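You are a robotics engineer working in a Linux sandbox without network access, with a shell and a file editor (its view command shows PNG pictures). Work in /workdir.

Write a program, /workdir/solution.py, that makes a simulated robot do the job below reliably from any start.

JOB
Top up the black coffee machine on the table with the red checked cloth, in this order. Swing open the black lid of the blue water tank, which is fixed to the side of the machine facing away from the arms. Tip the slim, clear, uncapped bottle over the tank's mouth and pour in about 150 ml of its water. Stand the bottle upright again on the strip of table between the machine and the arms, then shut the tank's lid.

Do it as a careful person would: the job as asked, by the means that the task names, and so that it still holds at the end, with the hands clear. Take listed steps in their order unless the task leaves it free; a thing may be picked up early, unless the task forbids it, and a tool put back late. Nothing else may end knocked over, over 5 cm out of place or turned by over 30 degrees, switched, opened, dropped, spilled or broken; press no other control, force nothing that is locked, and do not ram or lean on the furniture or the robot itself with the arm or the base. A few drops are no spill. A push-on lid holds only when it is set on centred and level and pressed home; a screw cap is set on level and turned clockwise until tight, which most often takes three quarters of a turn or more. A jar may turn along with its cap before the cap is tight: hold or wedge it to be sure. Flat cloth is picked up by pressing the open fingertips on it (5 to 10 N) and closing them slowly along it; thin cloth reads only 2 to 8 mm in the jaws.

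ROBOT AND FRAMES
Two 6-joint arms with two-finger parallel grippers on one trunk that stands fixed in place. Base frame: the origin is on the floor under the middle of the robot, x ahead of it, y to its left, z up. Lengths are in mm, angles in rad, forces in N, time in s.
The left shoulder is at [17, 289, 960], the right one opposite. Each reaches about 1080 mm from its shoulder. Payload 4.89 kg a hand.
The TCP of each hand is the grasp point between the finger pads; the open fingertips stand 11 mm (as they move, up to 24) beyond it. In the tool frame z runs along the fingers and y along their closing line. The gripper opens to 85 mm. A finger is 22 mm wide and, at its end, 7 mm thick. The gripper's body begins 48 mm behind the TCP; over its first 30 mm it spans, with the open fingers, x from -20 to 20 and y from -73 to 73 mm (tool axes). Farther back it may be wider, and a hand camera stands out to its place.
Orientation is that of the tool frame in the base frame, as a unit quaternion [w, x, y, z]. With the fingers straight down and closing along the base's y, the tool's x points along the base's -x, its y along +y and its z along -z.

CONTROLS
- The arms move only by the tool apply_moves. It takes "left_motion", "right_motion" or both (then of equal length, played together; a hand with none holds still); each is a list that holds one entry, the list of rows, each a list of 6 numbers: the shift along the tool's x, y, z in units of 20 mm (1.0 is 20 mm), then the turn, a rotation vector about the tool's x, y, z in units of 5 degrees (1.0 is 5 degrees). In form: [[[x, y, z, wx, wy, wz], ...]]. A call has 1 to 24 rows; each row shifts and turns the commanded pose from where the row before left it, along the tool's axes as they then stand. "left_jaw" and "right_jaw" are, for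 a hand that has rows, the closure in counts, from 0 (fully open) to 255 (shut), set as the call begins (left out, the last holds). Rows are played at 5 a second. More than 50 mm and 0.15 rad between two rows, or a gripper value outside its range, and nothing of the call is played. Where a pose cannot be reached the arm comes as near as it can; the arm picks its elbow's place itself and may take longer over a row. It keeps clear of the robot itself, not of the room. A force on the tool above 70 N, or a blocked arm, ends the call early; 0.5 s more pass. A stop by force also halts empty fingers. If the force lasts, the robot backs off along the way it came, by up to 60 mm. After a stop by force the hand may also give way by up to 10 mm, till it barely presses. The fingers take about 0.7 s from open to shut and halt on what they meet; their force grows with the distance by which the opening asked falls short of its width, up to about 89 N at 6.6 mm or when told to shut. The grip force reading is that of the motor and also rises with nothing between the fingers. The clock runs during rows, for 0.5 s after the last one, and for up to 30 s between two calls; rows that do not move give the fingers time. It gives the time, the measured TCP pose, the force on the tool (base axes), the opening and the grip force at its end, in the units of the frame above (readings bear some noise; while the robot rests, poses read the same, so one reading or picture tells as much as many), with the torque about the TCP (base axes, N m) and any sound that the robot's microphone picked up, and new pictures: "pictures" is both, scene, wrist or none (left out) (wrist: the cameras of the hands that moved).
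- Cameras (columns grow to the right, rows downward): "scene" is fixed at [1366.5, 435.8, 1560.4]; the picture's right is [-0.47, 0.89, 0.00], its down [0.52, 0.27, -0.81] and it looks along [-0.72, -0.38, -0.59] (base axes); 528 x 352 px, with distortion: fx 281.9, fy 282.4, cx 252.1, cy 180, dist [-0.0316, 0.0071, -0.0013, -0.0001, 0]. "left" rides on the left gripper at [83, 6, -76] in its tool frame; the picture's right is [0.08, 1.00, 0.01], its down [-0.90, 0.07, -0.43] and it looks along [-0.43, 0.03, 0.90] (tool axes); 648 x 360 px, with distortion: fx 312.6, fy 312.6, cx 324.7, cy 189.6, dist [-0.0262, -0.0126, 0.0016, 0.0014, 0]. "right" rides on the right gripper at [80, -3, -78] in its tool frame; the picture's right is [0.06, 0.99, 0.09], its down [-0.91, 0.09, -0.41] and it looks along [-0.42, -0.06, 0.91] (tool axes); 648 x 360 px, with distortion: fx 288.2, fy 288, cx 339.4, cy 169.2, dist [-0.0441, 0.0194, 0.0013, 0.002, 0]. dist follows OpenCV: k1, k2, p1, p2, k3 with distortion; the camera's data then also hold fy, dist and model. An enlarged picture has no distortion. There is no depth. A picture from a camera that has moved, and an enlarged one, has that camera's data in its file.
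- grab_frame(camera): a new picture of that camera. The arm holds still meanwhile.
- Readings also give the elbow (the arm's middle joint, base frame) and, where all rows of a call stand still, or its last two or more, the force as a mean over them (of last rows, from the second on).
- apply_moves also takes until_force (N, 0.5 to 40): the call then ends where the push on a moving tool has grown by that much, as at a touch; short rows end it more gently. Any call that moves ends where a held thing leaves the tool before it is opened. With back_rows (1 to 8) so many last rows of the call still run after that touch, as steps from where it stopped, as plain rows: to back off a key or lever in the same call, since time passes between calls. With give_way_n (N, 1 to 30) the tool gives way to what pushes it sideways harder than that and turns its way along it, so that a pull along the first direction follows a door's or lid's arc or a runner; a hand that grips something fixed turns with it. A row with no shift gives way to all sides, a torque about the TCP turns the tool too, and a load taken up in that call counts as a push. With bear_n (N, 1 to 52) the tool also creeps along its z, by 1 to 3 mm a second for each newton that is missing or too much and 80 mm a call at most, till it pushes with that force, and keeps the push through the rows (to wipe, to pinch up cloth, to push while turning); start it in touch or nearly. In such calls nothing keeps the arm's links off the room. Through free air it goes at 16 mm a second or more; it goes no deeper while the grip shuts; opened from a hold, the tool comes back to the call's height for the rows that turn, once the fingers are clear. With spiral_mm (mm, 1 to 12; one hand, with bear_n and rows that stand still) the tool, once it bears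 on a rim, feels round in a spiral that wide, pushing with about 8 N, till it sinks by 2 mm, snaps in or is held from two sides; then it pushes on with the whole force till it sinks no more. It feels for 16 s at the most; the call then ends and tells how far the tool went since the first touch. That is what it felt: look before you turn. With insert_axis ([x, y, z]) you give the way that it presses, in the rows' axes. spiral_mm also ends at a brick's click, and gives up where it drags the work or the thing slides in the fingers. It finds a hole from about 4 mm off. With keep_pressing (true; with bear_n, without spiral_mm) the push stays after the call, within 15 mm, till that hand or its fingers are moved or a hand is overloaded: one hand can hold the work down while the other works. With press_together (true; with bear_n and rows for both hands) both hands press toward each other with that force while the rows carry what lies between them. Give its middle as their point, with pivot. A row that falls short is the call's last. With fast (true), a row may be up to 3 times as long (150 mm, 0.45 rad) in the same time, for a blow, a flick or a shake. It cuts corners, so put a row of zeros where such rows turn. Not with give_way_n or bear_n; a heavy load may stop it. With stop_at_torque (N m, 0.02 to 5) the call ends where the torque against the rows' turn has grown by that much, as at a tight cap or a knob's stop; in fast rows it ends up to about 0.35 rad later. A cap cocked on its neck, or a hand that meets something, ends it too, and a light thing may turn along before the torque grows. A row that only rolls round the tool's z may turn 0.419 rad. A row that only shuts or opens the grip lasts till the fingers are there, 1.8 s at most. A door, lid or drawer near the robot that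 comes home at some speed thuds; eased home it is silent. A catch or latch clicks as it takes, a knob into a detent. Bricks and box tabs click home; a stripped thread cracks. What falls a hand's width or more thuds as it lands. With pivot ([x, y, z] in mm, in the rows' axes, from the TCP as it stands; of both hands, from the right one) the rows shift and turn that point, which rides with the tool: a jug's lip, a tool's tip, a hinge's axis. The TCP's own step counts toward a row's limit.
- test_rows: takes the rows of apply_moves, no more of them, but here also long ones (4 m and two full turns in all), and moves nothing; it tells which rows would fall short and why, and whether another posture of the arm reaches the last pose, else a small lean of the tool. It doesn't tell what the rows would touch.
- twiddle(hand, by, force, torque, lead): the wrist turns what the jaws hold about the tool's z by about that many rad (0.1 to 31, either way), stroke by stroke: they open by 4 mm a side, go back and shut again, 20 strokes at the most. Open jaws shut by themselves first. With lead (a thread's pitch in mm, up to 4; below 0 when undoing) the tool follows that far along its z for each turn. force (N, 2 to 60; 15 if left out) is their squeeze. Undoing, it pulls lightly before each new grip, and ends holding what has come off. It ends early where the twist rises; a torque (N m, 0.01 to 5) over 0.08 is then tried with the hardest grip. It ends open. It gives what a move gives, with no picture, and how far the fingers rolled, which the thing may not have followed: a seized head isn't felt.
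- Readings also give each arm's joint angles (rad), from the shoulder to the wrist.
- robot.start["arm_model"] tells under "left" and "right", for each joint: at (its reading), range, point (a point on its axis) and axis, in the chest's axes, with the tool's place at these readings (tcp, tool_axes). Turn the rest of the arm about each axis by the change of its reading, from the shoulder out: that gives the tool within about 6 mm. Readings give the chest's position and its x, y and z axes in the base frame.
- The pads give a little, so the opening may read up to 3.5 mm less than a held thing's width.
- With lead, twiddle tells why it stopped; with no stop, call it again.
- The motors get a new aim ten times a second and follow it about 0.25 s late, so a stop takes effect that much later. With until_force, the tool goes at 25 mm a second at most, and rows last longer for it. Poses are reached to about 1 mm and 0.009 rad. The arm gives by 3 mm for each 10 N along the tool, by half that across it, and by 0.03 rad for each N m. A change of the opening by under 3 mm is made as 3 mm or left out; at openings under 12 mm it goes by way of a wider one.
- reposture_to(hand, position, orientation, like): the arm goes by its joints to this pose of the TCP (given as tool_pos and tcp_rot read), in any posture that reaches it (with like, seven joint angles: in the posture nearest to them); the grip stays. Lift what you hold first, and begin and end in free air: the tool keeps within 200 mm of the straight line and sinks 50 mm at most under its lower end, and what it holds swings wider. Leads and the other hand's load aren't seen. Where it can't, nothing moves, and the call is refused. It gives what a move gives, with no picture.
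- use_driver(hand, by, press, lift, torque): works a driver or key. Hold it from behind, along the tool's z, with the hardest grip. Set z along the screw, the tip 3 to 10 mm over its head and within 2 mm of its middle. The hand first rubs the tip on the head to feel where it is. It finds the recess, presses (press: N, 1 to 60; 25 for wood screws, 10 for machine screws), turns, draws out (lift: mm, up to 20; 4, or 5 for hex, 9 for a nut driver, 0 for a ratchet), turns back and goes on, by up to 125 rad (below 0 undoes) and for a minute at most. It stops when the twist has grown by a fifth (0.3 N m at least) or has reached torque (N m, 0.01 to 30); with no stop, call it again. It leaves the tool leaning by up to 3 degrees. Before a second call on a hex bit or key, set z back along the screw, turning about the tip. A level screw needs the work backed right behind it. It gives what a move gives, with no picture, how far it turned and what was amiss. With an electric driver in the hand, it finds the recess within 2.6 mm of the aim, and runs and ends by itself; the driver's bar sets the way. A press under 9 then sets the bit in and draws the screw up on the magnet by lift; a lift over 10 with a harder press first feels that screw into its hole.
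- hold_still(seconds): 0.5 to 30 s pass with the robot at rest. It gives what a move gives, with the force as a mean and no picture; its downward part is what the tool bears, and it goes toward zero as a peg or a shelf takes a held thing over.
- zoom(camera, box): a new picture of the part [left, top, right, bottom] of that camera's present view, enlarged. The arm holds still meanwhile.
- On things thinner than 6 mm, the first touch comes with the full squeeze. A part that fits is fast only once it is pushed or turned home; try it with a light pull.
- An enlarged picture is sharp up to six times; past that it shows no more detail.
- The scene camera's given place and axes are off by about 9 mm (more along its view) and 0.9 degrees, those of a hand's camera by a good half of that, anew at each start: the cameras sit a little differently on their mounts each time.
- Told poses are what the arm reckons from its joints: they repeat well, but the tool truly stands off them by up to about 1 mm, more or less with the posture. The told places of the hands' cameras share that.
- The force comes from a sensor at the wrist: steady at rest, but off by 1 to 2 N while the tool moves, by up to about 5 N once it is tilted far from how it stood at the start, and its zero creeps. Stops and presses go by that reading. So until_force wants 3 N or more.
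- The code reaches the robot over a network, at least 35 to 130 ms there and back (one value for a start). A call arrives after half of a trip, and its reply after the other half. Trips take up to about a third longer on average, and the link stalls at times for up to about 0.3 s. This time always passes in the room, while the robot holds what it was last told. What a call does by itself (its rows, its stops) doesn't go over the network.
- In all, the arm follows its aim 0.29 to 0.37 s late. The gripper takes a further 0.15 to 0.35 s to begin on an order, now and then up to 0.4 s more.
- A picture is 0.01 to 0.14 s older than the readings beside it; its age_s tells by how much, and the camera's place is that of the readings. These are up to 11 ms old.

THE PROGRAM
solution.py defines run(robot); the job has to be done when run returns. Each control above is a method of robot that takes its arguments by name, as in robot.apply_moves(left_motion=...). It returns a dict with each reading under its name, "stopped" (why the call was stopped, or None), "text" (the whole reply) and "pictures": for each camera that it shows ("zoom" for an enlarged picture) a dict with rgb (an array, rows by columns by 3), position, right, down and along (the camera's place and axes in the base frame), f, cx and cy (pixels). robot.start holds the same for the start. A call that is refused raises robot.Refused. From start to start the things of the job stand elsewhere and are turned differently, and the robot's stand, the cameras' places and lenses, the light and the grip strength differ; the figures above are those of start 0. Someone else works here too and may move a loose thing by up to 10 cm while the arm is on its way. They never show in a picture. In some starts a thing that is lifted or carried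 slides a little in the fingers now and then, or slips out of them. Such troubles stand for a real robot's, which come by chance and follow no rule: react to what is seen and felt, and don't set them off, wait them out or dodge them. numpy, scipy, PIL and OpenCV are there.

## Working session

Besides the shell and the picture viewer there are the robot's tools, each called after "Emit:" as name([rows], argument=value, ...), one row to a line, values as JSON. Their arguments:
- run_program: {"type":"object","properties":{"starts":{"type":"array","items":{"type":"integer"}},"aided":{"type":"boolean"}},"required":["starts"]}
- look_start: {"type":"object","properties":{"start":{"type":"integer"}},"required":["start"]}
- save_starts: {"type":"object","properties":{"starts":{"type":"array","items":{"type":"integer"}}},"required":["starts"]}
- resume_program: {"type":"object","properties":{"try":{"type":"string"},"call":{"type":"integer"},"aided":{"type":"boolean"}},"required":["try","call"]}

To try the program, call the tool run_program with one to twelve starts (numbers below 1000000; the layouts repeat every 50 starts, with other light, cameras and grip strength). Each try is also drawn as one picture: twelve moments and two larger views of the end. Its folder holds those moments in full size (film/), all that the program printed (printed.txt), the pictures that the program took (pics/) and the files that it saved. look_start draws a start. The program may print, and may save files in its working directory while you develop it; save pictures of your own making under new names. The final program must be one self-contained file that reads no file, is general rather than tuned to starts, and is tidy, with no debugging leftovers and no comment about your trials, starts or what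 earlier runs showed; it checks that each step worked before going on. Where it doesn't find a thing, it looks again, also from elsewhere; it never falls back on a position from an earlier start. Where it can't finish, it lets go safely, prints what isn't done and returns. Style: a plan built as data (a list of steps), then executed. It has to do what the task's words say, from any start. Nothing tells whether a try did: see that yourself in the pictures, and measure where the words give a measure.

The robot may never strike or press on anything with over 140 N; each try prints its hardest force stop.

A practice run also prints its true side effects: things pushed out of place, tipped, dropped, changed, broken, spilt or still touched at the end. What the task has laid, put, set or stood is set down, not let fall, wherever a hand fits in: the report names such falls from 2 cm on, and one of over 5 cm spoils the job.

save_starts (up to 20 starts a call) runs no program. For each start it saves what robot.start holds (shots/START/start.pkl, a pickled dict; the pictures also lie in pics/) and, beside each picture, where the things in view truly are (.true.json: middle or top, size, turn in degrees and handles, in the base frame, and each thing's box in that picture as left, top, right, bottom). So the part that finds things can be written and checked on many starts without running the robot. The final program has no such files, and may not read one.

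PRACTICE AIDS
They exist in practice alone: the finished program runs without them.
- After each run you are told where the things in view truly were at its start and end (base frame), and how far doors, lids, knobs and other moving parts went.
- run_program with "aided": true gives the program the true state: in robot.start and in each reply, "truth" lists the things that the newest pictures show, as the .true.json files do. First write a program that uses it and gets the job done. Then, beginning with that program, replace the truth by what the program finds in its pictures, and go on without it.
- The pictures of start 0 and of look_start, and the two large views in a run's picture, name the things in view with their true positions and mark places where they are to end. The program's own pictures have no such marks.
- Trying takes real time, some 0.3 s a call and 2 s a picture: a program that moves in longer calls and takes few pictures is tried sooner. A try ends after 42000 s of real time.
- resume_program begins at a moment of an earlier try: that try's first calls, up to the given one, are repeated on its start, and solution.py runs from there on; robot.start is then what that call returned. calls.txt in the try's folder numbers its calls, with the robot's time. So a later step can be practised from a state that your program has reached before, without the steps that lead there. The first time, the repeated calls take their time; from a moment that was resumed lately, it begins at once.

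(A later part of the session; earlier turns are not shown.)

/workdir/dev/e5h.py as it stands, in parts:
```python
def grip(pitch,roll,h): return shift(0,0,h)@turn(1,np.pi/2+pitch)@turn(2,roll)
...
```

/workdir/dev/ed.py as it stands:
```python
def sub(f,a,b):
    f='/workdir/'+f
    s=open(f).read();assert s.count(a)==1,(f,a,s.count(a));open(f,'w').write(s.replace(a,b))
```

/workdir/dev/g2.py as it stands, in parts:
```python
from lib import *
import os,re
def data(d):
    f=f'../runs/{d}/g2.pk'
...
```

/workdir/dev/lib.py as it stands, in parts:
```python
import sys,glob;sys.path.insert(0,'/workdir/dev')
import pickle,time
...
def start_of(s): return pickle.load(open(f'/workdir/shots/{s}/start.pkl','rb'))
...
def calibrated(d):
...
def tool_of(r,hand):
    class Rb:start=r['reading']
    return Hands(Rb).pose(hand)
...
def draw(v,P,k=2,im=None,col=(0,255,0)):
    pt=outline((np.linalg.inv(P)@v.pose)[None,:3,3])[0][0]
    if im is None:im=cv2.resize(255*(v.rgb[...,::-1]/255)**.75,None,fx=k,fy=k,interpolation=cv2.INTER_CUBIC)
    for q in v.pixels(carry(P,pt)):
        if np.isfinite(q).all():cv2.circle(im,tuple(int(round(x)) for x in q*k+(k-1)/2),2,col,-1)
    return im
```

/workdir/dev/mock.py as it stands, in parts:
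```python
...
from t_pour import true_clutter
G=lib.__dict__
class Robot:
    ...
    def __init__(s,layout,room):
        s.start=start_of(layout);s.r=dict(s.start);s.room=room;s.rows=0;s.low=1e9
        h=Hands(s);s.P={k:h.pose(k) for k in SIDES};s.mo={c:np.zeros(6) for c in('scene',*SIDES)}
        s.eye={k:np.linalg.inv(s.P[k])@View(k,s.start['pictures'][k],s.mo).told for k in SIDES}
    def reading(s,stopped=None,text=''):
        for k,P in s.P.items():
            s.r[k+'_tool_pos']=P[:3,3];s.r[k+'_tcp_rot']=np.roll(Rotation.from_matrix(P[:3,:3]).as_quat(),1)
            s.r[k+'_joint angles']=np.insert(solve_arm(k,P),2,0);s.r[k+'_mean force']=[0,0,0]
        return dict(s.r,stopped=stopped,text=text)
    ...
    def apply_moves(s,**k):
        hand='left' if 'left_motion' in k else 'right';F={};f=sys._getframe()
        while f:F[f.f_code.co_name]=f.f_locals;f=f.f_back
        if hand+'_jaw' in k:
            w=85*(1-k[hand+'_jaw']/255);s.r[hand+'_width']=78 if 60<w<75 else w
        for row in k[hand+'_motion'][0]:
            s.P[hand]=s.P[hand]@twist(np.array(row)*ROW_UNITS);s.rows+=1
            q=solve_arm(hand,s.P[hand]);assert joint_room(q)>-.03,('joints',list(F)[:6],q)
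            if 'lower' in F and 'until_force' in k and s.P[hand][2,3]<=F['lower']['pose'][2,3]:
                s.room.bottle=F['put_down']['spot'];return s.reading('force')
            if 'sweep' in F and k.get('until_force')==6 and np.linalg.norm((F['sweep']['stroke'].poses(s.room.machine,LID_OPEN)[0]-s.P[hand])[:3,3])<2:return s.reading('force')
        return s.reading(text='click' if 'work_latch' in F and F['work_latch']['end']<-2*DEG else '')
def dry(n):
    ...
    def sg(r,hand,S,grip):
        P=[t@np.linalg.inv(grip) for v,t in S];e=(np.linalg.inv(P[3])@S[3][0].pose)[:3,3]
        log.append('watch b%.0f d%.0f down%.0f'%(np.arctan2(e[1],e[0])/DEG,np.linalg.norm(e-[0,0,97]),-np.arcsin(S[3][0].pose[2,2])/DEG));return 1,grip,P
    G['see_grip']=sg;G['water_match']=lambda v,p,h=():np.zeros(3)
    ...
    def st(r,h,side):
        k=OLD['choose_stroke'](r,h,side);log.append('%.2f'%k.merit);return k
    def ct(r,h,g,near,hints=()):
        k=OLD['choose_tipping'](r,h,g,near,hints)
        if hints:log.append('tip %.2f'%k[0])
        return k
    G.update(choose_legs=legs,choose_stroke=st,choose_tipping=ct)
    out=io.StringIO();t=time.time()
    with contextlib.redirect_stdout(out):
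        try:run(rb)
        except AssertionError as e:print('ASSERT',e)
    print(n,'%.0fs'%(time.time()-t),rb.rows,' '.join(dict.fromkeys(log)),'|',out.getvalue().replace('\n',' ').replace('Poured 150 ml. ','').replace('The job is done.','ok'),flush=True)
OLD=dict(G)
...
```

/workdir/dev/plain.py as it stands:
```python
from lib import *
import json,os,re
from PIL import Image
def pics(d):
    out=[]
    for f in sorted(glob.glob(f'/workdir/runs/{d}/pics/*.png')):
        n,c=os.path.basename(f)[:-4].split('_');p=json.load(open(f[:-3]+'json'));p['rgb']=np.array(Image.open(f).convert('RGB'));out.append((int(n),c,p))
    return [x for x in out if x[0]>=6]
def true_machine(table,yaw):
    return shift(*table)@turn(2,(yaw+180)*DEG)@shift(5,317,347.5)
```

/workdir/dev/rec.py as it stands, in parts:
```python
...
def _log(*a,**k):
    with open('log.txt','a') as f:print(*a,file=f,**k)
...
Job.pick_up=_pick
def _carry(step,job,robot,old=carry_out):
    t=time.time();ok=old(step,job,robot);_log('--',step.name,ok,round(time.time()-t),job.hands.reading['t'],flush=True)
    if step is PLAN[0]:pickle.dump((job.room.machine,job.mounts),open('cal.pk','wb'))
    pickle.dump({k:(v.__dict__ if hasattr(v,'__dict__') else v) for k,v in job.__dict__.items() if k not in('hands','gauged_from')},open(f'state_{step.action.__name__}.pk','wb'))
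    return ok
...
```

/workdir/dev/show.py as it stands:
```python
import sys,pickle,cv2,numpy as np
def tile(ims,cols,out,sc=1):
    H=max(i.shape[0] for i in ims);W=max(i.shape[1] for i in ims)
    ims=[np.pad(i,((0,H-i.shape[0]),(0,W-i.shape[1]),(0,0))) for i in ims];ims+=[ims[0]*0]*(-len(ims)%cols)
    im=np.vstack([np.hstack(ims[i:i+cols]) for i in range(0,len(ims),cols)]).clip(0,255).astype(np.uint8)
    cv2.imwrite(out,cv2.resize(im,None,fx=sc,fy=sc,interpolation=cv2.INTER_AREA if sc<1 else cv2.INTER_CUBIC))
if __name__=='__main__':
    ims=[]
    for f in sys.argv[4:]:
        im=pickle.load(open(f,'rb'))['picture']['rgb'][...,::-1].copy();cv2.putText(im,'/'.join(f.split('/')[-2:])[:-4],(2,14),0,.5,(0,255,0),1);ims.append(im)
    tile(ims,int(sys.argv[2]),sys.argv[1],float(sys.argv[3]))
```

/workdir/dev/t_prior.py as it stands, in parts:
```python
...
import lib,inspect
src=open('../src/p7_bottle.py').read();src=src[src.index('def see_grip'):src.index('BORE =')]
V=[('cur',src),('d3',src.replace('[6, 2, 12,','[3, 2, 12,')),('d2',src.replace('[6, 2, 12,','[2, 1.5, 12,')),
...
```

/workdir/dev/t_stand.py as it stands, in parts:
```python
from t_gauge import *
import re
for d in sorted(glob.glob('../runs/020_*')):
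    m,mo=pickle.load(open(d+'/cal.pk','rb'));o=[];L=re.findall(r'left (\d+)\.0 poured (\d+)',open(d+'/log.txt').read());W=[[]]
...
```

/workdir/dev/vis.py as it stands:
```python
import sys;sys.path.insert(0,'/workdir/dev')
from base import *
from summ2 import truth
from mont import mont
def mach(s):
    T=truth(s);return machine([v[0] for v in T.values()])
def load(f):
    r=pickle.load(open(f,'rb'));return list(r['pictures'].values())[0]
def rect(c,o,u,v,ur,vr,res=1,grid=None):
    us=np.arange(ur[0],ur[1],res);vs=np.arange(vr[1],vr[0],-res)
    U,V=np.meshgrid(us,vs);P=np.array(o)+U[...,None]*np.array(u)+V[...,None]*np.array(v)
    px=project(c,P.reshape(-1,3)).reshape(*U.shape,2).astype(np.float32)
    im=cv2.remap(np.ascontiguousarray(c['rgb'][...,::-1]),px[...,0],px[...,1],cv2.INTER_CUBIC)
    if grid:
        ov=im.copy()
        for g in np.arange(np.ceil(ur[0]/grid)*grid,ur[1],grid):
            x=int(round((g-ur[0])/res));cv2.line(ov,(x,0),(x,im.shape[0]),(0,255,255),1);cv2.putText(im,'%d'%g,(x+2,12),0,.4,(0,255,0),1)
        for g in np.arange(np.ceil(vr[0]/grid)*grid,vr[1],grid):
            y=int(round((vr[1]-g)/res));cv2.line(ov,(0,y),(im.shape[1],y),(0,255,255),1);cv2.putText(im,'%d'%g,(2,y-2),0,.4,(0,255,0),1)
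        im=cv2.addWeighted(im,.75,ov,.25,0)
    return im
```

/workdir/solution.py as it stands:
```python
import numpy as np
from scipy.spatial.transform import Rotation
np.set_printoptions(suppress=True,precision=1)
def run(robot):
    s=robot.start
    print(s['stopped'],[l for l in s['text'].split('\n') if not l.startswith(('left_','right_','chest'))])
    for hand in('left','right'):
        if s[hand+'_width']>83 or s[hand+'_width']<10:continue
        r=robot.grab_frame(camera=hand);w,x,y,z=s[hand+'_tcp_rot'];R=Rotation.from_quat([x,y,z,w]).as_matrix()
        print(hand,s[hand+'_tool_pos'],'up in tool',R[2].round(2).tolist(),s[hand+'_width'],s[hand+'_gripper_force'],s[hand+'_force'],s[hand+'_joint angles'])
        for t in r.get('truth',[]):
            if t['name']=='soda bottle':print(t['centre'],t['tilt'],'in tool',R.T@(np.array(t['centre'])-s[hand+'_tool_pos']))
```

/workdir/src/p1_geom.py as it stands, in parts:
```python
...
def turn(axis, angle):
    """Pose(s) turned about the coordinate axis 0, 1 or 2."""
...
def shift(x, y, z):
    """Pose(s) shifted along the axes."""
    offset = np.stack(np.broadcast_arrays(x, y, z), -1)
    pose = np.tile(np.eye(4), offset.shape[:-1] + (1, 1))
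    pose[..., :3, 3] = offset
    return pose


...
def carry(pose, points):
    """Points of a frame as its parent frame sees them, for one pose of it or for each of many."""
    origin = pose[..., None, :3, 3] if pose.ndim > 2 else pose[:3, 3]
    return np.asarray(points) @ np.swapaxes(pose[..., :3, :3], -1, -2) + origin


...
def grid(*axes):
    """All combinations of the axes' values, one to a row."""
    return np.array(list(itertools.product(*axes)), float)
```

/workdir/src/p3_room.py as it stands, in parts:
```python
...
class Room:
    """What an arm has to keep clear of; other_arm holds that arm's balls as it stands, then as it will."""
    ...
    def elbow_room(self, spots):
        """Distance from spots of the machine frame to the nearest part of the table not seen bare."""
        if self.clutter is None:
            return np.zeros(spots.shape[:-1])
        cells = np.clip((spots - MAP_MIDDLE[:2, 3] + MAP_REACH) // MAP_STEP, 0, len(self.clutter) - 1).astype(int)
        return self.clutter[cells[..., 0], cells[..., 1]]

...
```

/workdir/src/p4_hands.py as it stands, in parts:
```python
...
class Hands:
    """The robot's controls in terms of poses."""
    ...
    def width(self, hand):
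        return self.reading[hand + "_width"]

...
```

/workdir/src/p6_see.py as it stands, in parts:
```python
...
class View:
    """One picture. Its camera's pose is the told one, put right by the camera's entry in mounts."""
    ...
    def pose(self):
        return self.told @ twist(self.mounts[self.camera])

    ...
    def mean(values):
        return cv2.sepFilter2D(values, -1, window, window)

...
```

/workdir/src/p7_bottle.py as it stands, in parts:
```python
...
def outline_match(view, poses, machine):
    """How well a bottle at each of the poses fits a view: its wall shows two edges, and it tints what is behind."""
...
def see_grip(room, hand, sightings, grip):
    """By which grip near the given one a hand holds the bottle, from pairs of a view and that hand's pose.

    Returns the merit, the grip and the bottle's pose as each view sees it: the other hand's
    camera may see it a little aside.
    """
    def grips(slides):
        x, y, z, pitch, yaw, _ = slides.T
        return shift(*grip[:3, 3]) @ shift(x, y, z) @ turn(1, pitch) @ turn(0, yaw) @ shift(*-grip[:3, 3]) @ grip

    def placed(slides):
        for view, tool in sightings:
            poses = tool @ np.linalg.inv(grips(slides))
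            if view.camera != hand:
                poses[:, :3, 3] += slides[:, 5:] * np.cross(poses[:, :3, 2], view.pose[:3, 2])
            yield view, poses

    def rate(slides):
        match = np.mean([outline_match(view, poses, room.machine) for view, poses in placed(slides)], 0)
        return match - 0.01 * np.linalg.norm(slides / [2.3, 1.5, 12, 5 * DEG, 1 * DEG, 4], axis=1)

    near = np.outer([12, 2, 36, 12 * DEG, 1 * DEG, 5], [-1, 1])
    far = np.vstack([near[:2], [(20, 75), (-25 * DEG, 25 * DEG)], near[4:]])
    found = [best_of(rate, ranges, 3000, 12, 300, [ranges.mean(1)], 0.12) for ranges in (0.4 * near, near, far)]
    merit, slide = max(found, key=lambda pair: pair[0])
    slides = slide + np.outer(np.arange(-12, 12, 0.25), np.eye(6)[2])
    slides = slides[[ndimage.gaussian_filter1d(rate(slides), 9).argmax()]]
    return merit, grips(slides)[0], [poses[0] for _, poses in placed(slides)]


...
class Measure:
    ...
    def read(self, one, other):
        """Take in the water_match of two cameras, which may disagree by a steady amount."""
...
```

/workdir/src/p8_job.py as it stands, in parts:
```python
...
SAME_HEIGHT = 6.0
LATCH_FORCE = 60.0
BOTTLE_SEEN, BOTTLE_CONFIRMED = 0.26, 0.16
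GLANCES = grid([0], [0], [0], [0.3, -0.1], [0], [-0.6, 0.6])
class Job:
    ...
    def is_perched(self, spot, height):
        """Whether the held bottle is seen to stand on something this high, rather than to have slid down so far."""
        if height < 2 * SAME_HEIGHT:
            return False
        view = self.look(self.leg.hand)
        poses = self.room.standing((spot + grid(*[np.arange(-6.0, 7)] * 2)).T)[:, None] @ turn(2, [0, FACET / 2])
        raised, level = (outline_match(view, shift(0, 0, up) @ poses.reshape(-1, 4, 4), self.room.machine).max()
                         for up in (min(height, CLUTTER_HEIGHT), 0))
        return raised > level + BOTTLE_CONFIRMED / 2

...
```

```bash
cd /workdir && python - <<'EOF'
import sys;sys.path.insert(0,'/workdir/dev')
from ed import sub
J='src/p8_job.py'
sub(J,'''        if height < 2 * SAME_HEIGHT:
            return False''','''        if not 2 * SAME_HEIGHT < height < CLUTTER_HEIGHT:
            return False''')
sub(J,'''for up in (min(height, CLUTTER_HEIGHT), 0))''','''for up in (height, 0))''')
EOF
cd dev; export OMP_NUM_THREADS=1 OPENBLAS_NUM_THREADS=1; cat > t_519.py <<'EOF'
from plain import *
d='028_start519';P=pics(d);m,mo=pickle.load(open('/tmp/519cal.pk','rb'))
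class Rb:start=start_of(519)
hand='left';eye=np.linalg.inv(Hands(Rb).pose(hand))@View(hand,Rb.start['pictures'][hand],mo).told
g0=shift(0,0,75)@turn(1,np.pi/2+19*DEG)@turn(2,np.pi)
I=[i for i,x in enumerate(P) if x[1]=='zoom']
for k in range(0,len(I),3):
    S=[]
    for i in I[k:k+3]:
        a,b=View(hand,P[i-1][2],mo),View(OTHER[hand],P[i][2],mo);S+=[(x,a.told@np.linalg.inv(eye)) for x in(a,b)]
    me,g,PP=see_grip(Room(m),hand,S,g0)
    print(k//3,'%.2f'%me,g[:3,3],'%.0f'%(np.arcsin(-g[2,2])/DEG),np.array([outline_match(v,p[None],m)[0] for (v,t),p in zip(S,PP)]).reshape(3,2).mean(0),flush=True)
EOF
cat > t_perch.py <<'EOF'
from lib import *
out=[]
for d in sorted(glob.glob('../runs/02[05]_start*')):
    d=d.split('/')[-1];R,m,mo=calibrated(d);G=[r for r in R if r['tag']=='gauge']
    if len(G)<12:continue
    r=G[6];hand=r['hand'];v=View(r['camera'],r['picture'],mo);B=tool_of(r,hand)@np.linalg.inv(r['grip'])
    P=((B@shift(*grid(*[np.arange(-6.0,7)]*2).T,0))[:,None]@turn(2,[0,FACET/2])).reshape(-1,4,4)
    f=lambda up:outline_match(v,P@shift(0,0,up),m).max()
    out.append([r['grip'][2,0]>0,f(0)]+[f(u)-f(0) for u in(13,22,31,-23)])
out=np.array(out);print(out.max(0),out.min(0),np.sort(out[:,-1]))
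EOF
(python t_519.py > /tmp/w1.txt 2>&1 & python t_perch.py > /tmp/w2.txt 2>&1; wait); cat /tmp/w1.txt /tmp/w2.txt
```

```text
0 0.16 [  0.31  -0.32 132.9 ] 38 [0.09 0.33]
1 0.18 [ -5.08  -1.96 137.92] 39 [0.08 0.4 ]
2 0.16 [ -1.62  -0.67 133.44] 36 [0.09 0.35]
3 0.21 [ -5.61  -0.17 138.  ] 38 [0.09 0.44]
4 0.17 [ -2.93  -1.2  134.26] 37 [0.11 0.32]
5 0.09 [-3.1   0.47 94.8 ] 15 [0.02 0.19]
6 0.08 [ -2.11  -0.84 141.47] 39 [0.07 0.23]
7 0.10 [-11.81   1.5  148.86] 18 [0.06 0.29]
8 0.11 [  0.1   -0.94 149.75] 43 [0.02 0.36]
9 0.09 [-0.82  0.07 96.42] 10 [0.02 0.15]
[ 1.    0.4   0.   -0.03 -0.03  0.02] [ 0.    0.07 -0.09 -0.12 -0.15 -0.11] [-0.11 -0.09 -0.07 -0.07 -0.07 -0.07 -0.06 -0.06 -0.06 -0.06 -0.06 -0.05 -0.05 -0.05 -0.04 -0.04 -0.04 -0.03 -0.03 -0.02 -0.02 -0.    0.    0.02]
```

```bash
cd /workdir/dev && cat > /tmp/t.py <<'EOF'
import pickle,glob,numpy as np
res=[]
for d in sorted(glob.glob('/workdir/runs/01[79]_start*')+glob.glob('/workdir/runs/02[05]_start*')):
    P=[];ids={}
    for f in sorted(glob.glob(d+'/*.pkl')):
        t=pickle.load(open(f,'rb'))['truth'].get('coffee capsule')
        if t and not any(np.linalg.norm(np.subtract(t['centre'],p))<4 for p in P):P.append(t['centre'])
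    res.append(len(P))
print(res,t)
EOF
python /tmp/t.py; grep -l MOVED ../runs/0*/log.txt ../runs/017*/printed.txt | wc -l
```

```text
[3, 3, 2, 1, 1, 3, 2, 3, 3, 2, 2, 3, 3, 2, 2, 1, 3, 2, 2, 3, 2, 3, 3, 2, 3, 3, 2, 3, 2, 3, 2, 2, 1, 3, 2, 2, 2, 2, 3, 2, 2, 3, 2, 3, 1, 2, 2, 2] {'name': 'coffee capsule', 'centre': [333.0, -11.0, 740.0], 'size': [41.0, 41.0, 24.0], 'yaw': 77.0, 'tilt': 0, 'foot_top_z': [728.0, 752.0]}
6
```

```bash
cd /workdir && python - <<'EOF'
import sys;sys.path.insert(0,'/workdir/dev')
from ed import sub
J='src/p8_job.py';B='src/p7_bottle.py'
sub(J,'raised > level + BOTTLE_CONFIRMED / 2','raised > level + CLEARLY_BETTER')
sub(J,'BOTTLE_SEEN, BOTTLE_CONFIRMED = 0.26, 0.16','BOTTLE_SEEN, BOTTLE_CONFIRMED, CLEARLY_BETTER = 0.26, 0.16, 0.06')
sub(B,'''    def rate(slides):
        match = np.mean([outline_match(view, poses, room.machine) for view, poses in placed(slides)], 0)
        return match - 0.01''','''    def match(slides):
        return np.mean([outline_match(view, poses, room.machine) for view, poses in placed(slides)], 0)

    def rate(slides):
        return match(slides) - 0.01''')
sub(B,'''    merit, slide = max(found''','''    _, slide = max(found''')
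sub(B,'''    return merit, grips(slides)[0]''','''    return match(slides)[0], grips(slides)[0]''')
M='dev/mock.py'
sub(M,'''            if 'lower' in F and 'until_force' in k and s.P[hand][2,3]<=F['lower']['pose'][2,3]:
''','''            job=F['carry_out']['job']
            if SLIP and job.grip is not None and hand==job.leg.hand and hand+'_jaw' not in k and s.slips:
                b=(np.linalg.inv(s.room.machine)@s.P[hand]@np.linalg.inv(job.grip))[:3,3]
                if 50<b[2]-TABLE_Z<130 and s.room.elbow_room(b[:2])>42 and RNG.uniform()<.05:
                    s.slips-=1;s.room.bottle=b[:2];s.r[hand+'_width']=68;return s.reading('left the tool')
            if 'lower' in F and 'until_force' in k and s.P[hand][2,3]<=F['lower']['pose'][2,3]+SLIP*max(135-job.grip[2,3],0):
''')
sub(M,'s.low=1e9','s.slips=1')
sub(M,'G=lib.__dict__','import os\nG=lib.__dict__;SLIP=int(os.environ.get("SLIP",0))')
sub(M,'''        log.append('watch b%.0f d%.0f down%.0f'%(np.arctan2(e[1],e[0])/DEG,np.linalg.norm(e-[0,0,97]),-np.arcsin(S[3][0].pose[2,2])/DEG));return 1,grip,P''','''        if SLIP and not any(x.startswith('slid') for x in log):
            a=rng.choice([-10,0,19]);grip=shift(0,0,137-grip[2,3])@grip@turn(1,a*DEG*-np.sign(grip[2,0]));log.append('slid%d'%round(np.arcsin(-grip[2,2])/DEG))
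        return 1,grip,P''')
sub(M,"k=OLD['choose_stroke'](r,h,side);log.append('%.2f'%k.merit);return k","return OLD['choose_stroke'](r,h,side)")
sub(M,"print(n,'%.0fs'%(time.time()-t),rb.rows,' '.join(dict.fromkeys(log)),'|',out.getvalue()","import re\n    print(n,'%.0fs'%(time.time()-t),rb.rows,' '.join(x for x in log if x.startswith('slid')),'|',re.sub(r'Could not [^:]*: |the (bottle|\\w+ arm did not get through:) |in the hand','',out.getvalue())")
EOF
cd dev; export OMP_NUM_THREADS=1 OPENBLAS_NUM_THREADS=1; (SLIP=1 timeout 560 python mock.py 1 13 19 25 27 > /tmp/w1.txt 2>&1 & SLIP=1 timeout 560 python mock.py 14 15 21 24 29 > /tmp/w2.txt 2>&1; wait); cat /tmp/w1.txt /tmp/w2.txt
```

```text
1 66s 1788 slid25 | did not stay . has slid . sits badly . ok 
13 63s 1709 slid32 | did not stay . has slid . sits badly . ok 
19 61s 1496 slid19 | left the tool. has slid . sits badly . ok 
25 56s 1494 slid25 | did not stay . has slid . sits badly . ok 
27 71s 1441 slid9 | did not stay . has slid . sits badly . ok 
14 40s 1332 slid15 | did not stay . has slid . sits badly . ok 
15 51s 1219 slid38 | did not stay . has slid . sits badly . ok 
21 46s 1266 slid9 | left the tool. has slid . sits badly . ok 
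24 74s 1408 slid13 | did not stay . has slid . sits badly . ok 
29 48s 1314 slid44 | did not stay . has slid . sits badly . ok 
```

```bash
cd /workdir && python - <<'EOF'
import sys;sys.path.insert(0,'/workdir/dev')
from ed import sub
sub('dev/rec.py','''def _carry(step''','''def _feel(s,pose,old=Job.feel_down):
    h=old(s,pose);_log('FELT',h,'grip z %.0f'%s.grip[2,3],s.hands.width(s.leg.hand));return h
Job.feel_down=_feel
def _carry(step''')
EOF
cat src/p*.py dev/rec.py > solution.py; python -c "import ast;ast.parse(open('solution.py').read())"; cd dev; export OMP_NUM_THREADS=1 OPENBLAS_NUM_THREADS=1; (SLIP=1 nohup python mock.py $(seq 50 69) > /tmp/m1.txt 2>&1 &) ; (SLIP=1 nohup python mock.py $(seq 70 89) > /tmp/m2.txt 2>&1 &)
```

```text
(no output)
```

Emit:
run_program(starts=[501,519,527,601,625,101,125,201], aided=true)

```text
start 501: the program ran to its end; ended at 612 s after 407 calls; force stops 0; side effects: none; picture: runs/035_start501/film.png
truly, at the start (base frame, mm): water tank lid middle [784.0, 11.0, 1083.0], turned to 14.6 degrees (shut 0.0, open 80.0); soda bottle middle [690.0, 454.0, 825.0], turned 23.0 degrees; coffee machine water tank middle [781.0, 15.0, 931.0], turned 129.0 degrees; coffee table top [579.0, 327.0, 728.0], turned 39.0 degrees; wooden stirrer middle [608.0, 178.0, 1161.0], turned -141.0 degrees; sugar sachet middle [612.0, 184.0, 1156.0], turned -138.0 degrees; sugar sachet middle [604.0, 177.0, 1144.0], turned -140.0 degrees; sugar sachet middle [610.0, 182.0, 1150.0], turned -142.0 degrees; wooden stirrer middle [616.0, 169.0, 1161.0], turned -141.0 degrees; sugar sachet middle [607.0, 179.0, 1138.0], turned -138.0 degrees; wooden stirrer middle [623.0, 159.0, 1161.0], turned -141.0 degrees;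 sugar sachet middle [602.0, 176.0, 1127.0], turned -141.0 degrees; sugar sachet middle [598.0, 172.0, 1121.0], turned -141.0 degrees; sugar sachet middle [609.0, 181.0, 1133.0], turned -138.0 degrees; sugar sachet middle [626.0, 143.0, 1156.0], turned -144.0 degrees; wooden stirrer middle [631.0, 150.0, 1161.0], turned -141.0 degrees
truly, at the end (base frame, mm): water tank lid middle [784.0, 11.0, 1068.0], turned to 0.0 degrees (shut 0.0, open 80.0); soda bottle middle [688.0, 417.0, 825.0], turned -34.0 degrees; coffee machine water tank middle [781.0, 15.0, 931.0], turned 129.0 degrees; coffee table top [579.0, 327.0, 728.0], turned 39.0 degrees; sugar sachet middle [612.0, 184.0, 1156.0], turned -138.0 degrees; wooden stirrer middle [608.0, 178.0, 1161.0], turned -141.0 degrees; wooden stirrer middle [616.0, 169.0, 1161.0], turned -141.0 degrees
truly, parts that move: water tank lid turns from 0 (shut) to 80 (open) degrees: 14.6 at the start, 0 to 80 on the way, 0 at the end; coffee machine power switch turns from 0 (shut) to 90 (open) degrees: 90 at the start, 90 to 90 on the way, 90 at the end; small coffee button slides from 0 (shut) to 4 (open) mm: -0 at the start, -0 to -0 on the way, -0 at the end; large coffee button slides from 0 (shut) to 4 (open) mm: -0 at the start, -0 to -0 on the way, -0 at the end; capsule flap turns from 0 (shut) to 85 (open) degrees: -0 at the start, -0 to -0 on the way, -0 at the end; hot water button slides from 0 (shut) to 4 (open) mm: -0 at the start, -0 to -0 on the way, -0 at the end; used capsule drawer slides from 0 (shut) to 100 (open) mm: 0 at the start, 0 to 0 on the way, 0 at the end
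Poured 153 ml.
The job is done.

start 519: the program ran to its end; ended at 457 s after 311 calls; force stops 0; side effects: none; picture: runs/035_start519/film.png
truly, at the start (base frame, mm): water tank lid middle [840.0, 88.0, 1066.0], turned to 14.5 degrees (shut 0.0, open 80.0); soda bottle middle [405.0, 31.0, 808.0], turned -23.0 degrees; coffee machine water tank middle [836.0, 84.0, 914.0], turned -138.0 degrees; coffee table top [538.0, -137.0, 710.0], turned 132.0 degrees; paper cup middle [703.0, 60.0, 1225.0], turned 95.0 degrees; paper cup middle [703.0, 60.0, 1191.0], turned 95.0 degrees; paper cup middle [625.0, -10.0, 1122.0], turned 95.0 degrees; paper cup middle [703.0, 60.0, 1156.0], turned 95.0 degrees; capsule flap middle [622.0, 104.0, 1020.0], turned to -0.0 degrees (shut 0.0, open 85.0); paper cup middle [703.0, 60.0, 1122.0], turned 95.0 degrees; sugar sachet middle [678.0, -94.0, 1139.0], turned -44.0 degrees; wooden stirrer middle [685.0, -98.0, 1143.0], turned -47.0 degrees; sugar sachet middle [680.0, -96.0, 1133.0], turned -49.0 degrees; small coffee button middle [585.0, 4.0, 1021.0], slid to -0.0 (shut 0.0, open 4.0); wooden stirrer middle [693.0, -90.0, 1143.0], turned -48.0 degrees; sugar sachet middle [686.0, -103.0, 1127.0], turned -46.0 degrees
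truly, at the end (base frame, mm): water tank lid middle [840.0, 88.0, 1051.0], turned to -0.0 degrees (shut 0.0, open 80.0); soda bottle middle [460.0, -52.0, 808.0], turned 30.0 degrees; coffee machine water tank middle [836.0, 84.0, 914.0], turned -138.0 degrees; coffee table top [538.0, -137.0, 710.0], turned 132.0 degrees
truly, parts that move: water tank lid turns from 0 (shut) to 80 (open) degrees: 14.5 at the start, 0 to 80 on the way, -0 at the end; capsule flap turns from 0 (shut) to 85 (open) degrees: -0 at the start, -0 to -0 on the way, -0 at the end; small coffee button slides from 0 (shut) to 4 (open) mm: -0 at the start, -0 to -0 on the way, -0 at the end; large coffee button slides from 0 (shut) to 4 (open) mm: -0 at the start, -0 to -0 on the way, -0 at the end; coffee machine power switch turns from 0 (shut) to 90 (open) degrees: 90 at the start, 90 to 90 on the way, 90 at the end; hot water button slides from 0 (shut) to 4 (open) mm: -0 at the start, -0 to -0 on the way, -0 at the end; used capsule drawer slides from 0 (shut) to 100 (open) mm: 0 at the start, 0 to 0 on the way, 0 at the end
Poured 147 ml.
The job is done.

start 527: the program ran to its end; ended at 476 s after 311 calls; force stops 0; side effects: none; picture: runs/035_start527/film.png
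truly, at the start (base frame, mm): water tank lid middle [657.0, 145.0, 1073.0], turned to 8.1 degrees (shut 0.0, open 80.0); soda bottle middle [671.0, -271.0, 822.0], turned 22.0 degrees; coffee machine water tank middle [660.0, 140.0, 928.0], turned -60.0 degrees; coffee table top [816.0, -198.0, 725.0], turned -150.0 degrees; paper cup middle [657.0, 4.0, 1239.0], turned 173.0 degrees; paper cup middle [657.0, 4.0, 1205.0], turned 173.0 degrees; paper cup middle [657.0, 4.0, 1170.0], turned 173.0 degrees; capsule flap middle [597.0, -66.0, 1034.0], turned to -0.0 degrees (shut 0.0, open 85.0); paper cup middle [657.0, 4.0, 1136.0], turned 173.0 degrees; paper cup middle [720.0, 48.0, 1239.0], turned 173.0 degrees; paper cup middle [720.0, 48.0, 1205.0], turned 173.0 degrees; paper cup middle [720.0, 48.0, 1170.0], turned 173.0 degrees; paper cup middle [710.0, -86.0, 1136.0], turned 173.0 degrees; paper cup middle [720.0, 48.0, 1136.0], turned 173.0 degrees; small coffee button middle [688.0, -123.0, 1035.0], slid to -0.0 (shut 0.0, open 4.0); large coffee button middle [688.0, -123.0, 995.0], slid to -0.0 (shut 0.0, open 4.0)
truly, at the end (base frame, mm): water tank lid middle [658.0, 144.0, 1065.0], turned to 0.0 degrees (shut 0.0, open 80.0); soda bottle middle [674.0, -284.0, 822.0], turned 25.0 degrees; coffee machine water tank middle [660.0, 140.0, 928.0], turned -60.0 degrees; coffee table top [816.0, -198.0, 725.0], turned -150.0 degrees
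truly, parts that move: water tank lid turns from 0 (shut) to 80 (open) degrees: 8.1 at the start, 0 to 80 on the way, 0 at the end; capsule flap turns from 0 (shut) to 85 (open) degrees: -0 at the start, -0 to -0 on the way, -0 at the end; small coffee button slides from 0 (shut) to 4 (open) mm: -0 at the start, -0 to -0 on the way, -0 at the end; large coffee button slides from 0 (shut) to 4 (open) mm: -0 at the start, -0 to -0 on the way, -0 at the end; hot water button slides from 0 (shut) to 4 (open) mm: -0 at the start, -0 to -0 on the way, -0 at the end; used capsule drawer slides from 0 (shut) to 100 (open) mm: 0 at the start, 0 to 0 on the way, 0 at the end; coffee machine power switch turns from 0 (shut) to 90 (open) degrees: 90 at the start, 90 to 90 on the way, 90 at the end
Poured 150 ml.
The job is done.

start 601: the program ran to its end; ended at 606 s after 411 calls; force stops 0; side effects: none; picture: runs/035_start601/film.png
truly, at the start (base frame, mm): water tank lid middle [784.0, 11.0, 1083.0], turned to 14.6 degrees (shut 0.0, open 80.0); soda bottle middle [690.0, 454.0, 825.0], turned 23.0 degrees; coffee machine water tank middle [781.0, 15.0, 931.0], turned 129.0 degrees; coffee table top [579.0, 327.0, 728.0], turned 39.0 degrees; wooden stirrer middle [608.0, 178.0, 1161.0], turned -141.0 degrees; sugar sachet middle [604.0, 177.0, 1144.0], turned -140.0 degrees; sugar sachet middle [612.0, 184.0, 1156.0], turned -138.0 degrees; sugar sachet middle [610.0, 182.0, 1150.0], turned -142.0 degrees; wooden stirrer middle [616.0, 169.0, 1161.0], turned -141.0 degrees; sugar sachet middle [607.0, 179.0, 1138.0], turned -138.0 degrees; wooden stirrer middle [623.0, 159.0, 1161.0], turned -141.0 degrees; sugar sachet middle [602.0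, 176.0, 1127.0], turned -141.0 degrees; sugar sachet middle [598.0, 172.0, 1121.0], turned -141.0 degrees; sugar sachet middle [609.0, 181.0, 1133.0], turned -138.0 degrees; sugar sachet middle [626.0, 143.0, 1156.0], turned -144.0 degrees; wooden stirrer middle [631.0, 150.0, 1161.0], turned -141.0 degrees
truly, at the end (base frame, mm): water tank lid middle [784.0, 11.0, 1068.0], turned to 0.0 degrees (shut 0.0, open 80.0); soda bottle middle [690.0, 412.0, 825.0], turned -46.0 degrees; coffee machine water tank middle [781.0, 15.0, 931.0], turned 129.0 degrees; coffee table top [579.0, 327.0, 728.0], turned 39.0 degrees; sugar sachet middle [612.0, 184.0, 1156.0], turned -138.0 degrees; wooden stirrer middle [608.0, 178.0, 1161.0], turned -141.0 degrees; wooden stirrer middle [616.0, 169.0, 1161.0], turned -141.0 degrees
truly, parts that move: water tank lid turns from 0 (shut) to 80 (open) degrees: 14.6 at the start, 0 to 80 on the way, 0 at the end; coffee machine power switch turns from 0 (shut) to 90 (open) degrees: 90 at the start, 90 to 90 on the way, 90 at the end; hot water button slides from 0 (shut) to 4 (open) mm: -0 at the start, -0 to -0 on the way, -0 at the end; large coffee button slides from 0 (shut) to 4 (open) mm: -0 at the start, -0 to -0 on the way, -0 at the end; small coffee button slides from 0 (shut) to 4 (open) mm: -0 at the start, -0 to -0 on the way, -0 at the end; capsule flap turns from 0 (shut) to 85 (open) degrees: -0 at the start, -0 to -0 on the way, -0 at the end; used capsule drawer slides from 0 (shut) to 100 (open) mm: 0 at the start, 0 to 0 on the way, 0 at the end
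Poured 152 ml.
The job is done.

start 625: the program ran to its end; ended at 575 s after 364 calls; force stops 0; side effects: none; picture: runs/035_start625/film.png
truly, at the start (base frame, mm): water tank lid middle [657.0, -130.0, 1072.0], turned to 12.3 degrees (shut 0.0, open 80.0); soda bottle middle [586.0, 256.0, 816.0], turned 39.0 degrees; coffee machine water tank middle [654.0, -126.0, 922.0], turned 131.0 degrees; coffee table top [437.0, 176.0, 719.0], turned 41.0 degrees; wooden stirrer middle [473.0, 29.0, 1152.0], turned -138.0 degrees; sugar sachet middle [477.0, 35.0, 1148.0], turned -135.0 degrees; sugar sachet middle [475.0, 33.0, 1142.0], turned -139.0 degrees; wooden stirrer middle [481.0, 20.0, 1152.0], turned -138.0 degrees; sugar sachet middle [469.0, 27.0, 1136.0], turned -137.0 degrees; wooden stirrer middle [489.0, 11.0, 1152.0], turned -139.0 degrees; sugar sachet middle [472.0, 30.0, 1130.0], turned -135.0 degrees; sugar sachet middle [474.0, 32.0, 1124.0], turned -135.0 degrees; wooden stirrer middle [497.0, 2.0, 1152.0], turned -138.0 degrees; sugar sachet middle [468.0, 26.0, 1118.0], turned -138.0 degrees; sugar sachet middle [492.0, -5.0, 1148.0], turned -142.0 degrees; paper cup middle [577.0, -47.0, 1233.0], turned 4.0 degrees
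truly, at the end (base frame, mm): water tank lid middle [657.0, -130.0, 1059.0], turned to -0.0 degrees (shut 0.0, open 80.0); soda bottle middle [300.0, 50.0, 816.0], turned 17.0 degrees; coffee machine water tank middle [654.0, -126.0, 922.0], turned 131.0 degrees; coffee table top [437.0, 176.0, 719.0], turned 41.0 degrees
truly, parts that move: water tank lid turns from 0 (shut) to 80 (open) degrees: 12.3 at the start, -0 to 80 on the way, -0 at the end; capsule flap turns from 0 (shut) to 85 (open) degrees: -0 at the start, -0 to -0 on the way, -0 at the end; small coffee button slides from 0 (shut) to 4 (open) mm: -0 at the start, -0 to -0 on the way, -0 at the end; large coffee button slides from 0 (shut) to 4 (open) mm: -0 at the start, -0 to -0 on the way, -0 at the end; hot water button slides from 0 (shut) to 4 (open) mm: -0 at the start, -0 to -0 on the way, -0 at the end; coffee machine power switch turns from 0 (shut) to 90 (open) degrees: 90 at the start, 90 to 90 on the way, 90 at the end; used capsule drawer slides from 0 (shut) to 100 (open) mm: 0 at the start, 0 to 0 on the way, 0 at the end
Poured 151 ml.
The job is done.

start 101: the program ran to its end; ended at 631 s after 411 calls; force stops 0; side effects: none; picture: runs/035_start101/film.png
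truly, at the start (base frame, mm): water tank lid middle [784.0, 11.0, 1083.0], turned to 14.6 degrees (shut 0.0, open 80.0); soda bottle middle [690.0, 454.0, 825.0], turned 23.0 degrees; coffee machine water tank middle [781.0, 15.0, 931.0], turned 129.0 degrees; coffee table top [579.0, 327.0, 728.0], turned 39.0 degrees; wooden stirrer middle [608.0, 178.0, 1161.0], turned -141.0 degrees; sugar sachet middle [612.0, 184.0, 1156.0], turned -138.0 degrees; sugar sachet middle [604.0, 177.0, 1144.0], turned -140.0 degrees; sugar sachet middle [610.0, 182.0, 1150.0], turned -142.0 degrees; wooden stirrer middle [616.0, 169.0, 1161.0], turned -141.0 degrees; sugar sachet middle [607.0, 179.0, 1138.0], turned -138.0 degrees; sugar sachet middle [609.0, 181.0, 1133.0], turned -138.0 degrees; sugar sachet middle [602.0, 176.0, 1127.0], turned -141.0 degrees; sugar sachet middle [598.0, 172.0, 1121.0], turned -141.0 degrees; wooden stirrer middle [623.0, 159.0, 1161.0], turned -141.0 degrees; wooden stirrer middle [631.0, 150.0, 1161.0], turned -141.0 degrees; sugar sachet middle [626.0, 143.0, 1156.0], turned -144.0 degrees
truly, at the end (base frame, mm): water tank lid middle [784.0, 11.0, 1068.0], turned to 0.0 degrees (shut 0.0, open 80.0); soda bottle middle [688.0, 417.0, 825.0], turned -27.0 degrees; coffee machine water tank middle [781.0, 15.0, 931.0], turned 129.0 degrees; coffee table top [579.0, 327.0, 728.0], turned 39.0 degrees; sugar sachet middle [612.0, 184.0, 1156.0], turned -138.0 degrees; wooden stirrer middle [608.0, 178.0, 1161.0], turned -141.0 degrees; wooden stirrer middle [616.0, 169.0, 1161.0], turned -141.0 degrees
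truly, parts that move: water tank lid turns from 0 (shut) to 80 (open) degrees: 14.6 at the start, 0 to 80 on the way, 0 at the end; coffee machine power switch turns from 0 (shut) to 90 (open) degrees: 90 at the start, 90 to 90 on the way, 90 at the end; large coffee button slides from 0 (shut) to 4 (open) mm: -0 at the start, -0 to -0 on the way, -0 at the end; small coffee button slides from 0 (shut) to 4 (open) mm: -0 at the start, -0 to -0 on the way, -0 at the end; hot water button slides from 0 (shut) to 4 (open) mm: -0 at the start, -0 to -0 on the way, -0 at the end; capsule flap turns from 0 (shut) to 85 (open) degrees: -0 at the start, -0 to -0 on the way, -0 at the end; used capsule drawer slides from 0 (shut) to 100 (open) mm: 0 at the start, 0 to 0 on the way, 0 at the end
Poured 151 ml.
The job is done.

start 125: the program ran to its end; ended at 688 s after 431 calls; force stops 0; side effects: none; picture: runs/035_start125/film.png
truly, at the start (base frame, mm): water tank lid middle [657.0, -130.0, 1072.0], turned to 12.3 degrees (shut 0.0, open 80.0); soda bottle middle [586.0, 256.0, 816.0], turned 39.0 degrees; coffee machine water tank middle [654.0, -126.0, 922.0], turned 131.0 degrees; coffee table top [437.0, 176.0, 719.0], turned 41.0 degrees; wooden stirrer middle [473.0, 29.0, 1152.0], turned -138.0 degrees; sugar sachet middle [477.0, 35.0, 1148.0], turned -135.0 degrees; sugar sachet middle [475.0, 33.0, 1142.0], turned -139.0 degrees; wooden stirrer middle [481.0, 20.0, 1152.0], turned -138.0 degrees; sugar sachet middle [469.0, 27.0, 1136.0], turned -137.0 degrees; sugar sachet middle [472.0, 30.0, 1130.0], turned -135.0 degrees; wooden stirrer middle [489.0, 11.0, 1152.0], turned -139.0 degrees; sugar sachet middle [474.0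, 32.0, 1124.0], turned -135.0 degrees; sugar sachet middle [468.0, 26.0, 1118.0], turned -138.0 degrees; wooden stirrer middle [497.0, 2.0, 1152.0], turned -138.0 degrees; sugar sachet middle [464.0, 23.0, 1112.0], turned -138.0 degrees; sugar sachet middle [492.0, -5.0, 1148.0], turned -142.0 degrees
truly, at the end (base frame, mm): water tank lid middle [657.0, -129.0, 1059.0], turned to -0.0 degrees (shut 0.0, open 80.0); soda bottle middle [468.0, 204.0, 816.0], turned 11.0 degrees; coffee machine water tank middle [654.0, -126.0, 922.0], turned 131.0 degrees
truly, parts that move: water tank lid turns from 0 (shut) to 80 (open) degrees: 12.3 at the start, -0 to 80 on the way, -0 at the end; small coffee button slides from 0 (shut) to 4 (open) mm: -0 at the start, -0 to -0 on the way, -0 at the end; large coffee button slides from 0 (shut) to 4 (open) mm: -0 at the start, -0 to -0 on the way, -0 at the end; capsule flap turns from 0 (shut) to 85 (open) degrees: -0 at the start, -0 to -0 on the way, -0 at the end; hot water button slides from 0 (shut) to 4 (open) mm: -0 at the start, -0 to -0 on the way, -0 at the end; coffee machine power switch turns from 0 (shut) to 90 (open) degrees: 90 at the start, 90 to 90 on the way, 90 at the end; used capsule drawer slides from 0 (shut) to 100 (open) mm: 0 at the start, 0 to 0 on the way, 0 at the end
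Poured 149 ml.
The job is done.

start 201: the program ran to its end; ended at 590 s after 407 calls; force stops 0; side effects: none; picture: runs/035_start201/film.png
truly, at the start (base frame, mm): water tank lid middle [784.0, 11.0, 1083.0], turned to 14.6 degrees (shut 0.0, open 80.0); soda bottle middle [690.0, 454.0, 825.0], turned 23.0 degrees; coffee machine water tank middle [781.0, 15.0, 931.0], turned 129.0 degrees; coffee table top [579.0, 327.0, 728.0], turned 39.0 degrees; wooden stirrer middle [608.0, 178.0, 1161.0], turned -141.0 degrees; sugar sachet middle [612.0, 184.0, 1156.0], turned -138.0 degrees; sugar sachet middle [604.0, 177.0, 1144.0], turned -140.0 degrees; sugar sachet middle [610.0, 182.0, 1150.0], turned -142.0 degrees; wooden stirrer middle [616.0, 169.0, 1161.0], turned -141.0 degrees; sugar sachet middle [607.0, 179.0, 1138.0], turned -138.0 degrees; sugar sachet middle [609.0, 181.0, 1133.0], turned -138.0 degrees; sugar sachet middle [602.0, 176.0, 1127.0], turned -141.0 degrees; sugar sachet middle [598.0, 172.0, 1121.0], turned -141.0 degrees; wooden stirrer middle [623.0, 159.0, 1161.0], turned -141.0 degrees; sugar sachet middle [610.0, 182.0, 1115.0], turned -143.0 degrees; wooden stirrer middle [631.0, 150.0, 1161.0], turned -141.0 degrees
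truly, at the end (base frame, mm): water tank lid middle [784.0, 11.0, 1068.0], turned to -0.0 degrees (shut 0.0, open 80.0); soda bottle middle [687.0, 422.0, 825.0], turned -37.0 degrees; coffee machine water tank middle [781.0, 15.0, 931.0], turned 129.0 degrees; coffee table top [579.0, 327.0, 728.0], turned 39.0 degrees; sugar sachet middle [612.0, 184.0, 1156.0], turned -138.0 degrees; wooden stirrer middle [608.0, 178.0, 1161.0], turned -141.0 degrees; wooden stirrer middle [616.0, 169.0, 1161.0], turned -141.0 degrees
truly, parts that move: water tank lid turns from 0 (shut) to 80 (open) degrees: 14.6 at the start, -0 to 80 on the way, -0 at the end; coffee machine power switch turns from 0 (shut) to 90 (open) degrees: 90 at the start, 90 to 90 on the way, 90 at the end; small coffee button slides from 0 (shut) to 4 (open) mm: -0 at the start, -0 to -0 on the way, -0 at the end; large coffee button slides from 0 (shut) to 4 (open) mm: -0 at the start, -0 to -0 on the way, -0 at the end; hot water button slides from 0 (shut) to 4 (open) mm: -0 at the start, -0 to -0 on the way, -0 at the end; capsule flap turns from 0 (shut) to 85 (open) degrees: -0 at the start, -0 to -0 on the way, -0 at the end; used capsule drawer slides from 0 (shut) to 100 (open) mm: 0 at the start, 0 to 0 on the way, 0 at the end
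Poured 155 ml.
The job is done.
```

```bash
cd /workdir; for d in runs/035_*; do echo $d $(grep FELT $d/log.txt | awk '{printf "%.1f(z%s) ",$2,$5}') $(grep -c "left the\|thud" $d/log.txt); done; cat /tmp/m1.txt /tmp/m2.txt | sed 's/did not stay . //;s/left the tool. //;s/has slid . sits badly . //' | grep -v "| ok $"; cat /tmp/m1.txt /tmp/m2.txt | wc -l
```

```text
runs/035_start101 -0.6(z75) 10.9(z98) 0.6(z75) 0
runs/035_start125 0.9(z75) 13.4(z93) 17.9(z93) 0.2(z75) 0
runs/035_start201 1.9(z75) 0.9(z91) 55.6(z75) 0
runs/035_start501 2.2(z75) 11.3(z91) -0.1(z75) 0
runs/035_start519 7.3(z90) 0
runs/035_start527 1.5(z74) 0
runs/035_start601 0.6(z75) 15.6(z92) 1.9(z75) 0
runs/035_start625 3.2(z75) 1.6(z92) 0
59 77s 1387 slid38 | has slid . ok 
60 38s 669 slid-5 | ASSERT ('joints', ['apply_moves', 'follow', 'glide', 'tip', 'tip_to', 'pour'], array([ 0.  ,  1.04,  0.1 ,  0.21,  0.48, -0.12])) 
61 37s 1126 slid38 | has slid . ok 
65 38s 1102 slid9 | has slid . ok 
67 56s 1309 slid44 | has slid . ok 
79 44s 1061 slid9 | has slid . ok 
81 73s 1112 slid9 | has slid . ok 
83 36s 1097 slid9 | has slid . ok 
84 38s 1194 slid25 | has slid . ok 
86 38s 1079 slid9 | has slid . ok 
87 38s 1082 slid38 | has slid . ok 
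88 42s 1094 slid38 | has slid . ok 
40
```

```bash
cd /workdir/dev && export OMP_NUM_THREADS=1 OPENBLAS_NUM_THREADS=1 && cat > /tmp/t.py <<'EOF'
import sys;sys.path.insert(0,'/workdir/dev')
from lib import *
ims=[]
for d in '035_start125','035_start601':
    R,m,mo=calibrated(d)
    for r in R:
        if r['tag']!='is_perched':continue
        T=tool_of(r,r['hand']);b=r['truth']['soda bottle'];g=r['grip'];B=T@np.linalg.inv(g);v=View(r['camera'],r['picture'],mo)
        print(d,'soda bottle' in r['fresh'],'true foot over table %.1f'%(b['centre'][2]-97.5-m[2,3]-TABLE_Z),'tilt',b['tilt'],'in believed frame',carry(np.linalg.inv(B),b['centre'])-[0,0,97.5],'grip',g[:3,3],'pitch %.1f'%(np.arcsin(-g[2,2])/DEG),g[2,0]>0,r['reading'][r['hand']+'_mean force'],r['reading'][r['hand']+'_width'])
        im=draw(v,B,1);B[2,3]=m[2,3]+TABLE_Z;ims.append(draw(v,B,1,im,(0,0,255)))
tile(ims,3,'/tmp/a1.png',.8)
EOF
python /tmp/t.py; grep -h " grip 0\|FELT\|leg" ../runs/035_start125/log.txt ../runs/035_start501/log.txt| sed 's/first.*\]//' | cut -c1-120
```

```text
035_start125 True true foot over table 3.6 tilt 7 in believed frame [ 2.47 -0.83 -9.85] grip [-0.88 -0.36 92.85] pitch 26.0 False [0.64, -0.04, -0.48] 76.0
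035_start125 True true foot over table 3.6 tilt 7 in believed frame [  3.71  -0.61 -14.34] grip [-0.88 -0.36 92.85] pitch 26.0 False [0.67, 0.51, 0.21] 76.0
035_start601 True true foot over table -0.5 tilt 0 in believed frame [  1.01   0.45 -16.21] grip [-3.37  0.44 92.1 ] pitch 22.4 False [-1.67, 1.76, -1.66] 76.0
leg left [ 0.97  0.   -0.22 75.  ] [ 205. -339.] None
leg right [-0.91  0.   -0.42 90.  ] [ 205. -339.] [-2.23 -0.95  0.3   0.  ]
leg left [ 0.97  0.   -0.22 75.  ] [ -45. -317.] None
FELT 0.889003801238232 grip z 75 79.5
25 grip 0.39 slide [-2.98 -0.58 -1.7  -0.04  0.    0.09] err [ 1.86 -1.16  0.74 -0.03]  76.0
31 grip 0.36 slide [-2.42 -0.49 -2.09  0.15  1.23 -0.32] err [ 1.63 -1.22  0.46  0.88]  76.0
37 grip 0.36 slide [-1.9  -0.35 -1.8   0.22  0.37 -0.46] err [ 1.75 -1.03  0.21  1.06]  76.0
43 grip 0.35 slide [-2.21 -0.36 -2.    0.33  0.99 -0.72] err [ 1.06 -0.19 -0.04  1.14]  76.0
FELT 13.442275259046028 grip z 93 76.0
FELT 17.942275259046028 grip z 93 76.0
leg left [ 0.97  0.   -0.22 75.  ] [ -45. -317.] None
FELT 0.18900380123830018 grip z 75 79.5
leg left [ 0.95  0.   -0.33 75.  ] [ 205. -339.] None
leg right [-0.91  0.   -0.42 90.  ] [ 205. -339.] [-1.42  0.17 -0.7   0.  ]
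leg left [ 0.97  0.   -0.22 75.  ] [-145. -317.] None
FELT 2.2131715242621794 grip z 75 79.2
25 grip 0.32 slide [-0.52 -0.58 -1.04  0.14 -0.05 -0.29] err [ 1.13 -0.59 -0.76  0.38]  76.8
31 grip 0.32 slide [-0.7  -0.42 -0.91  0.16 -0.34 -0.34] err [ 1.6   0.49 -1.14 -0.07]  76.8
37 grip 0.31 slide [-0.58 -1.08 -0.87  0.    0.69 -0.  ] err [ 1.29 -0.91 -0.8  -0.24]  76.8
43 grip 0.31 slide [-0.43 -1.09 -1.04 -0.06  0.28  0.13] err [ 1.32 -1.06 -1.45 -0.17]  76.8
FELT 11.283893281157361 grip z 91 76.2
leg left [ 0.97  0.   -0.22 75.  ] [-145. -317.] None
FELT -0.08682847573788877 grip z 75 79.2
```

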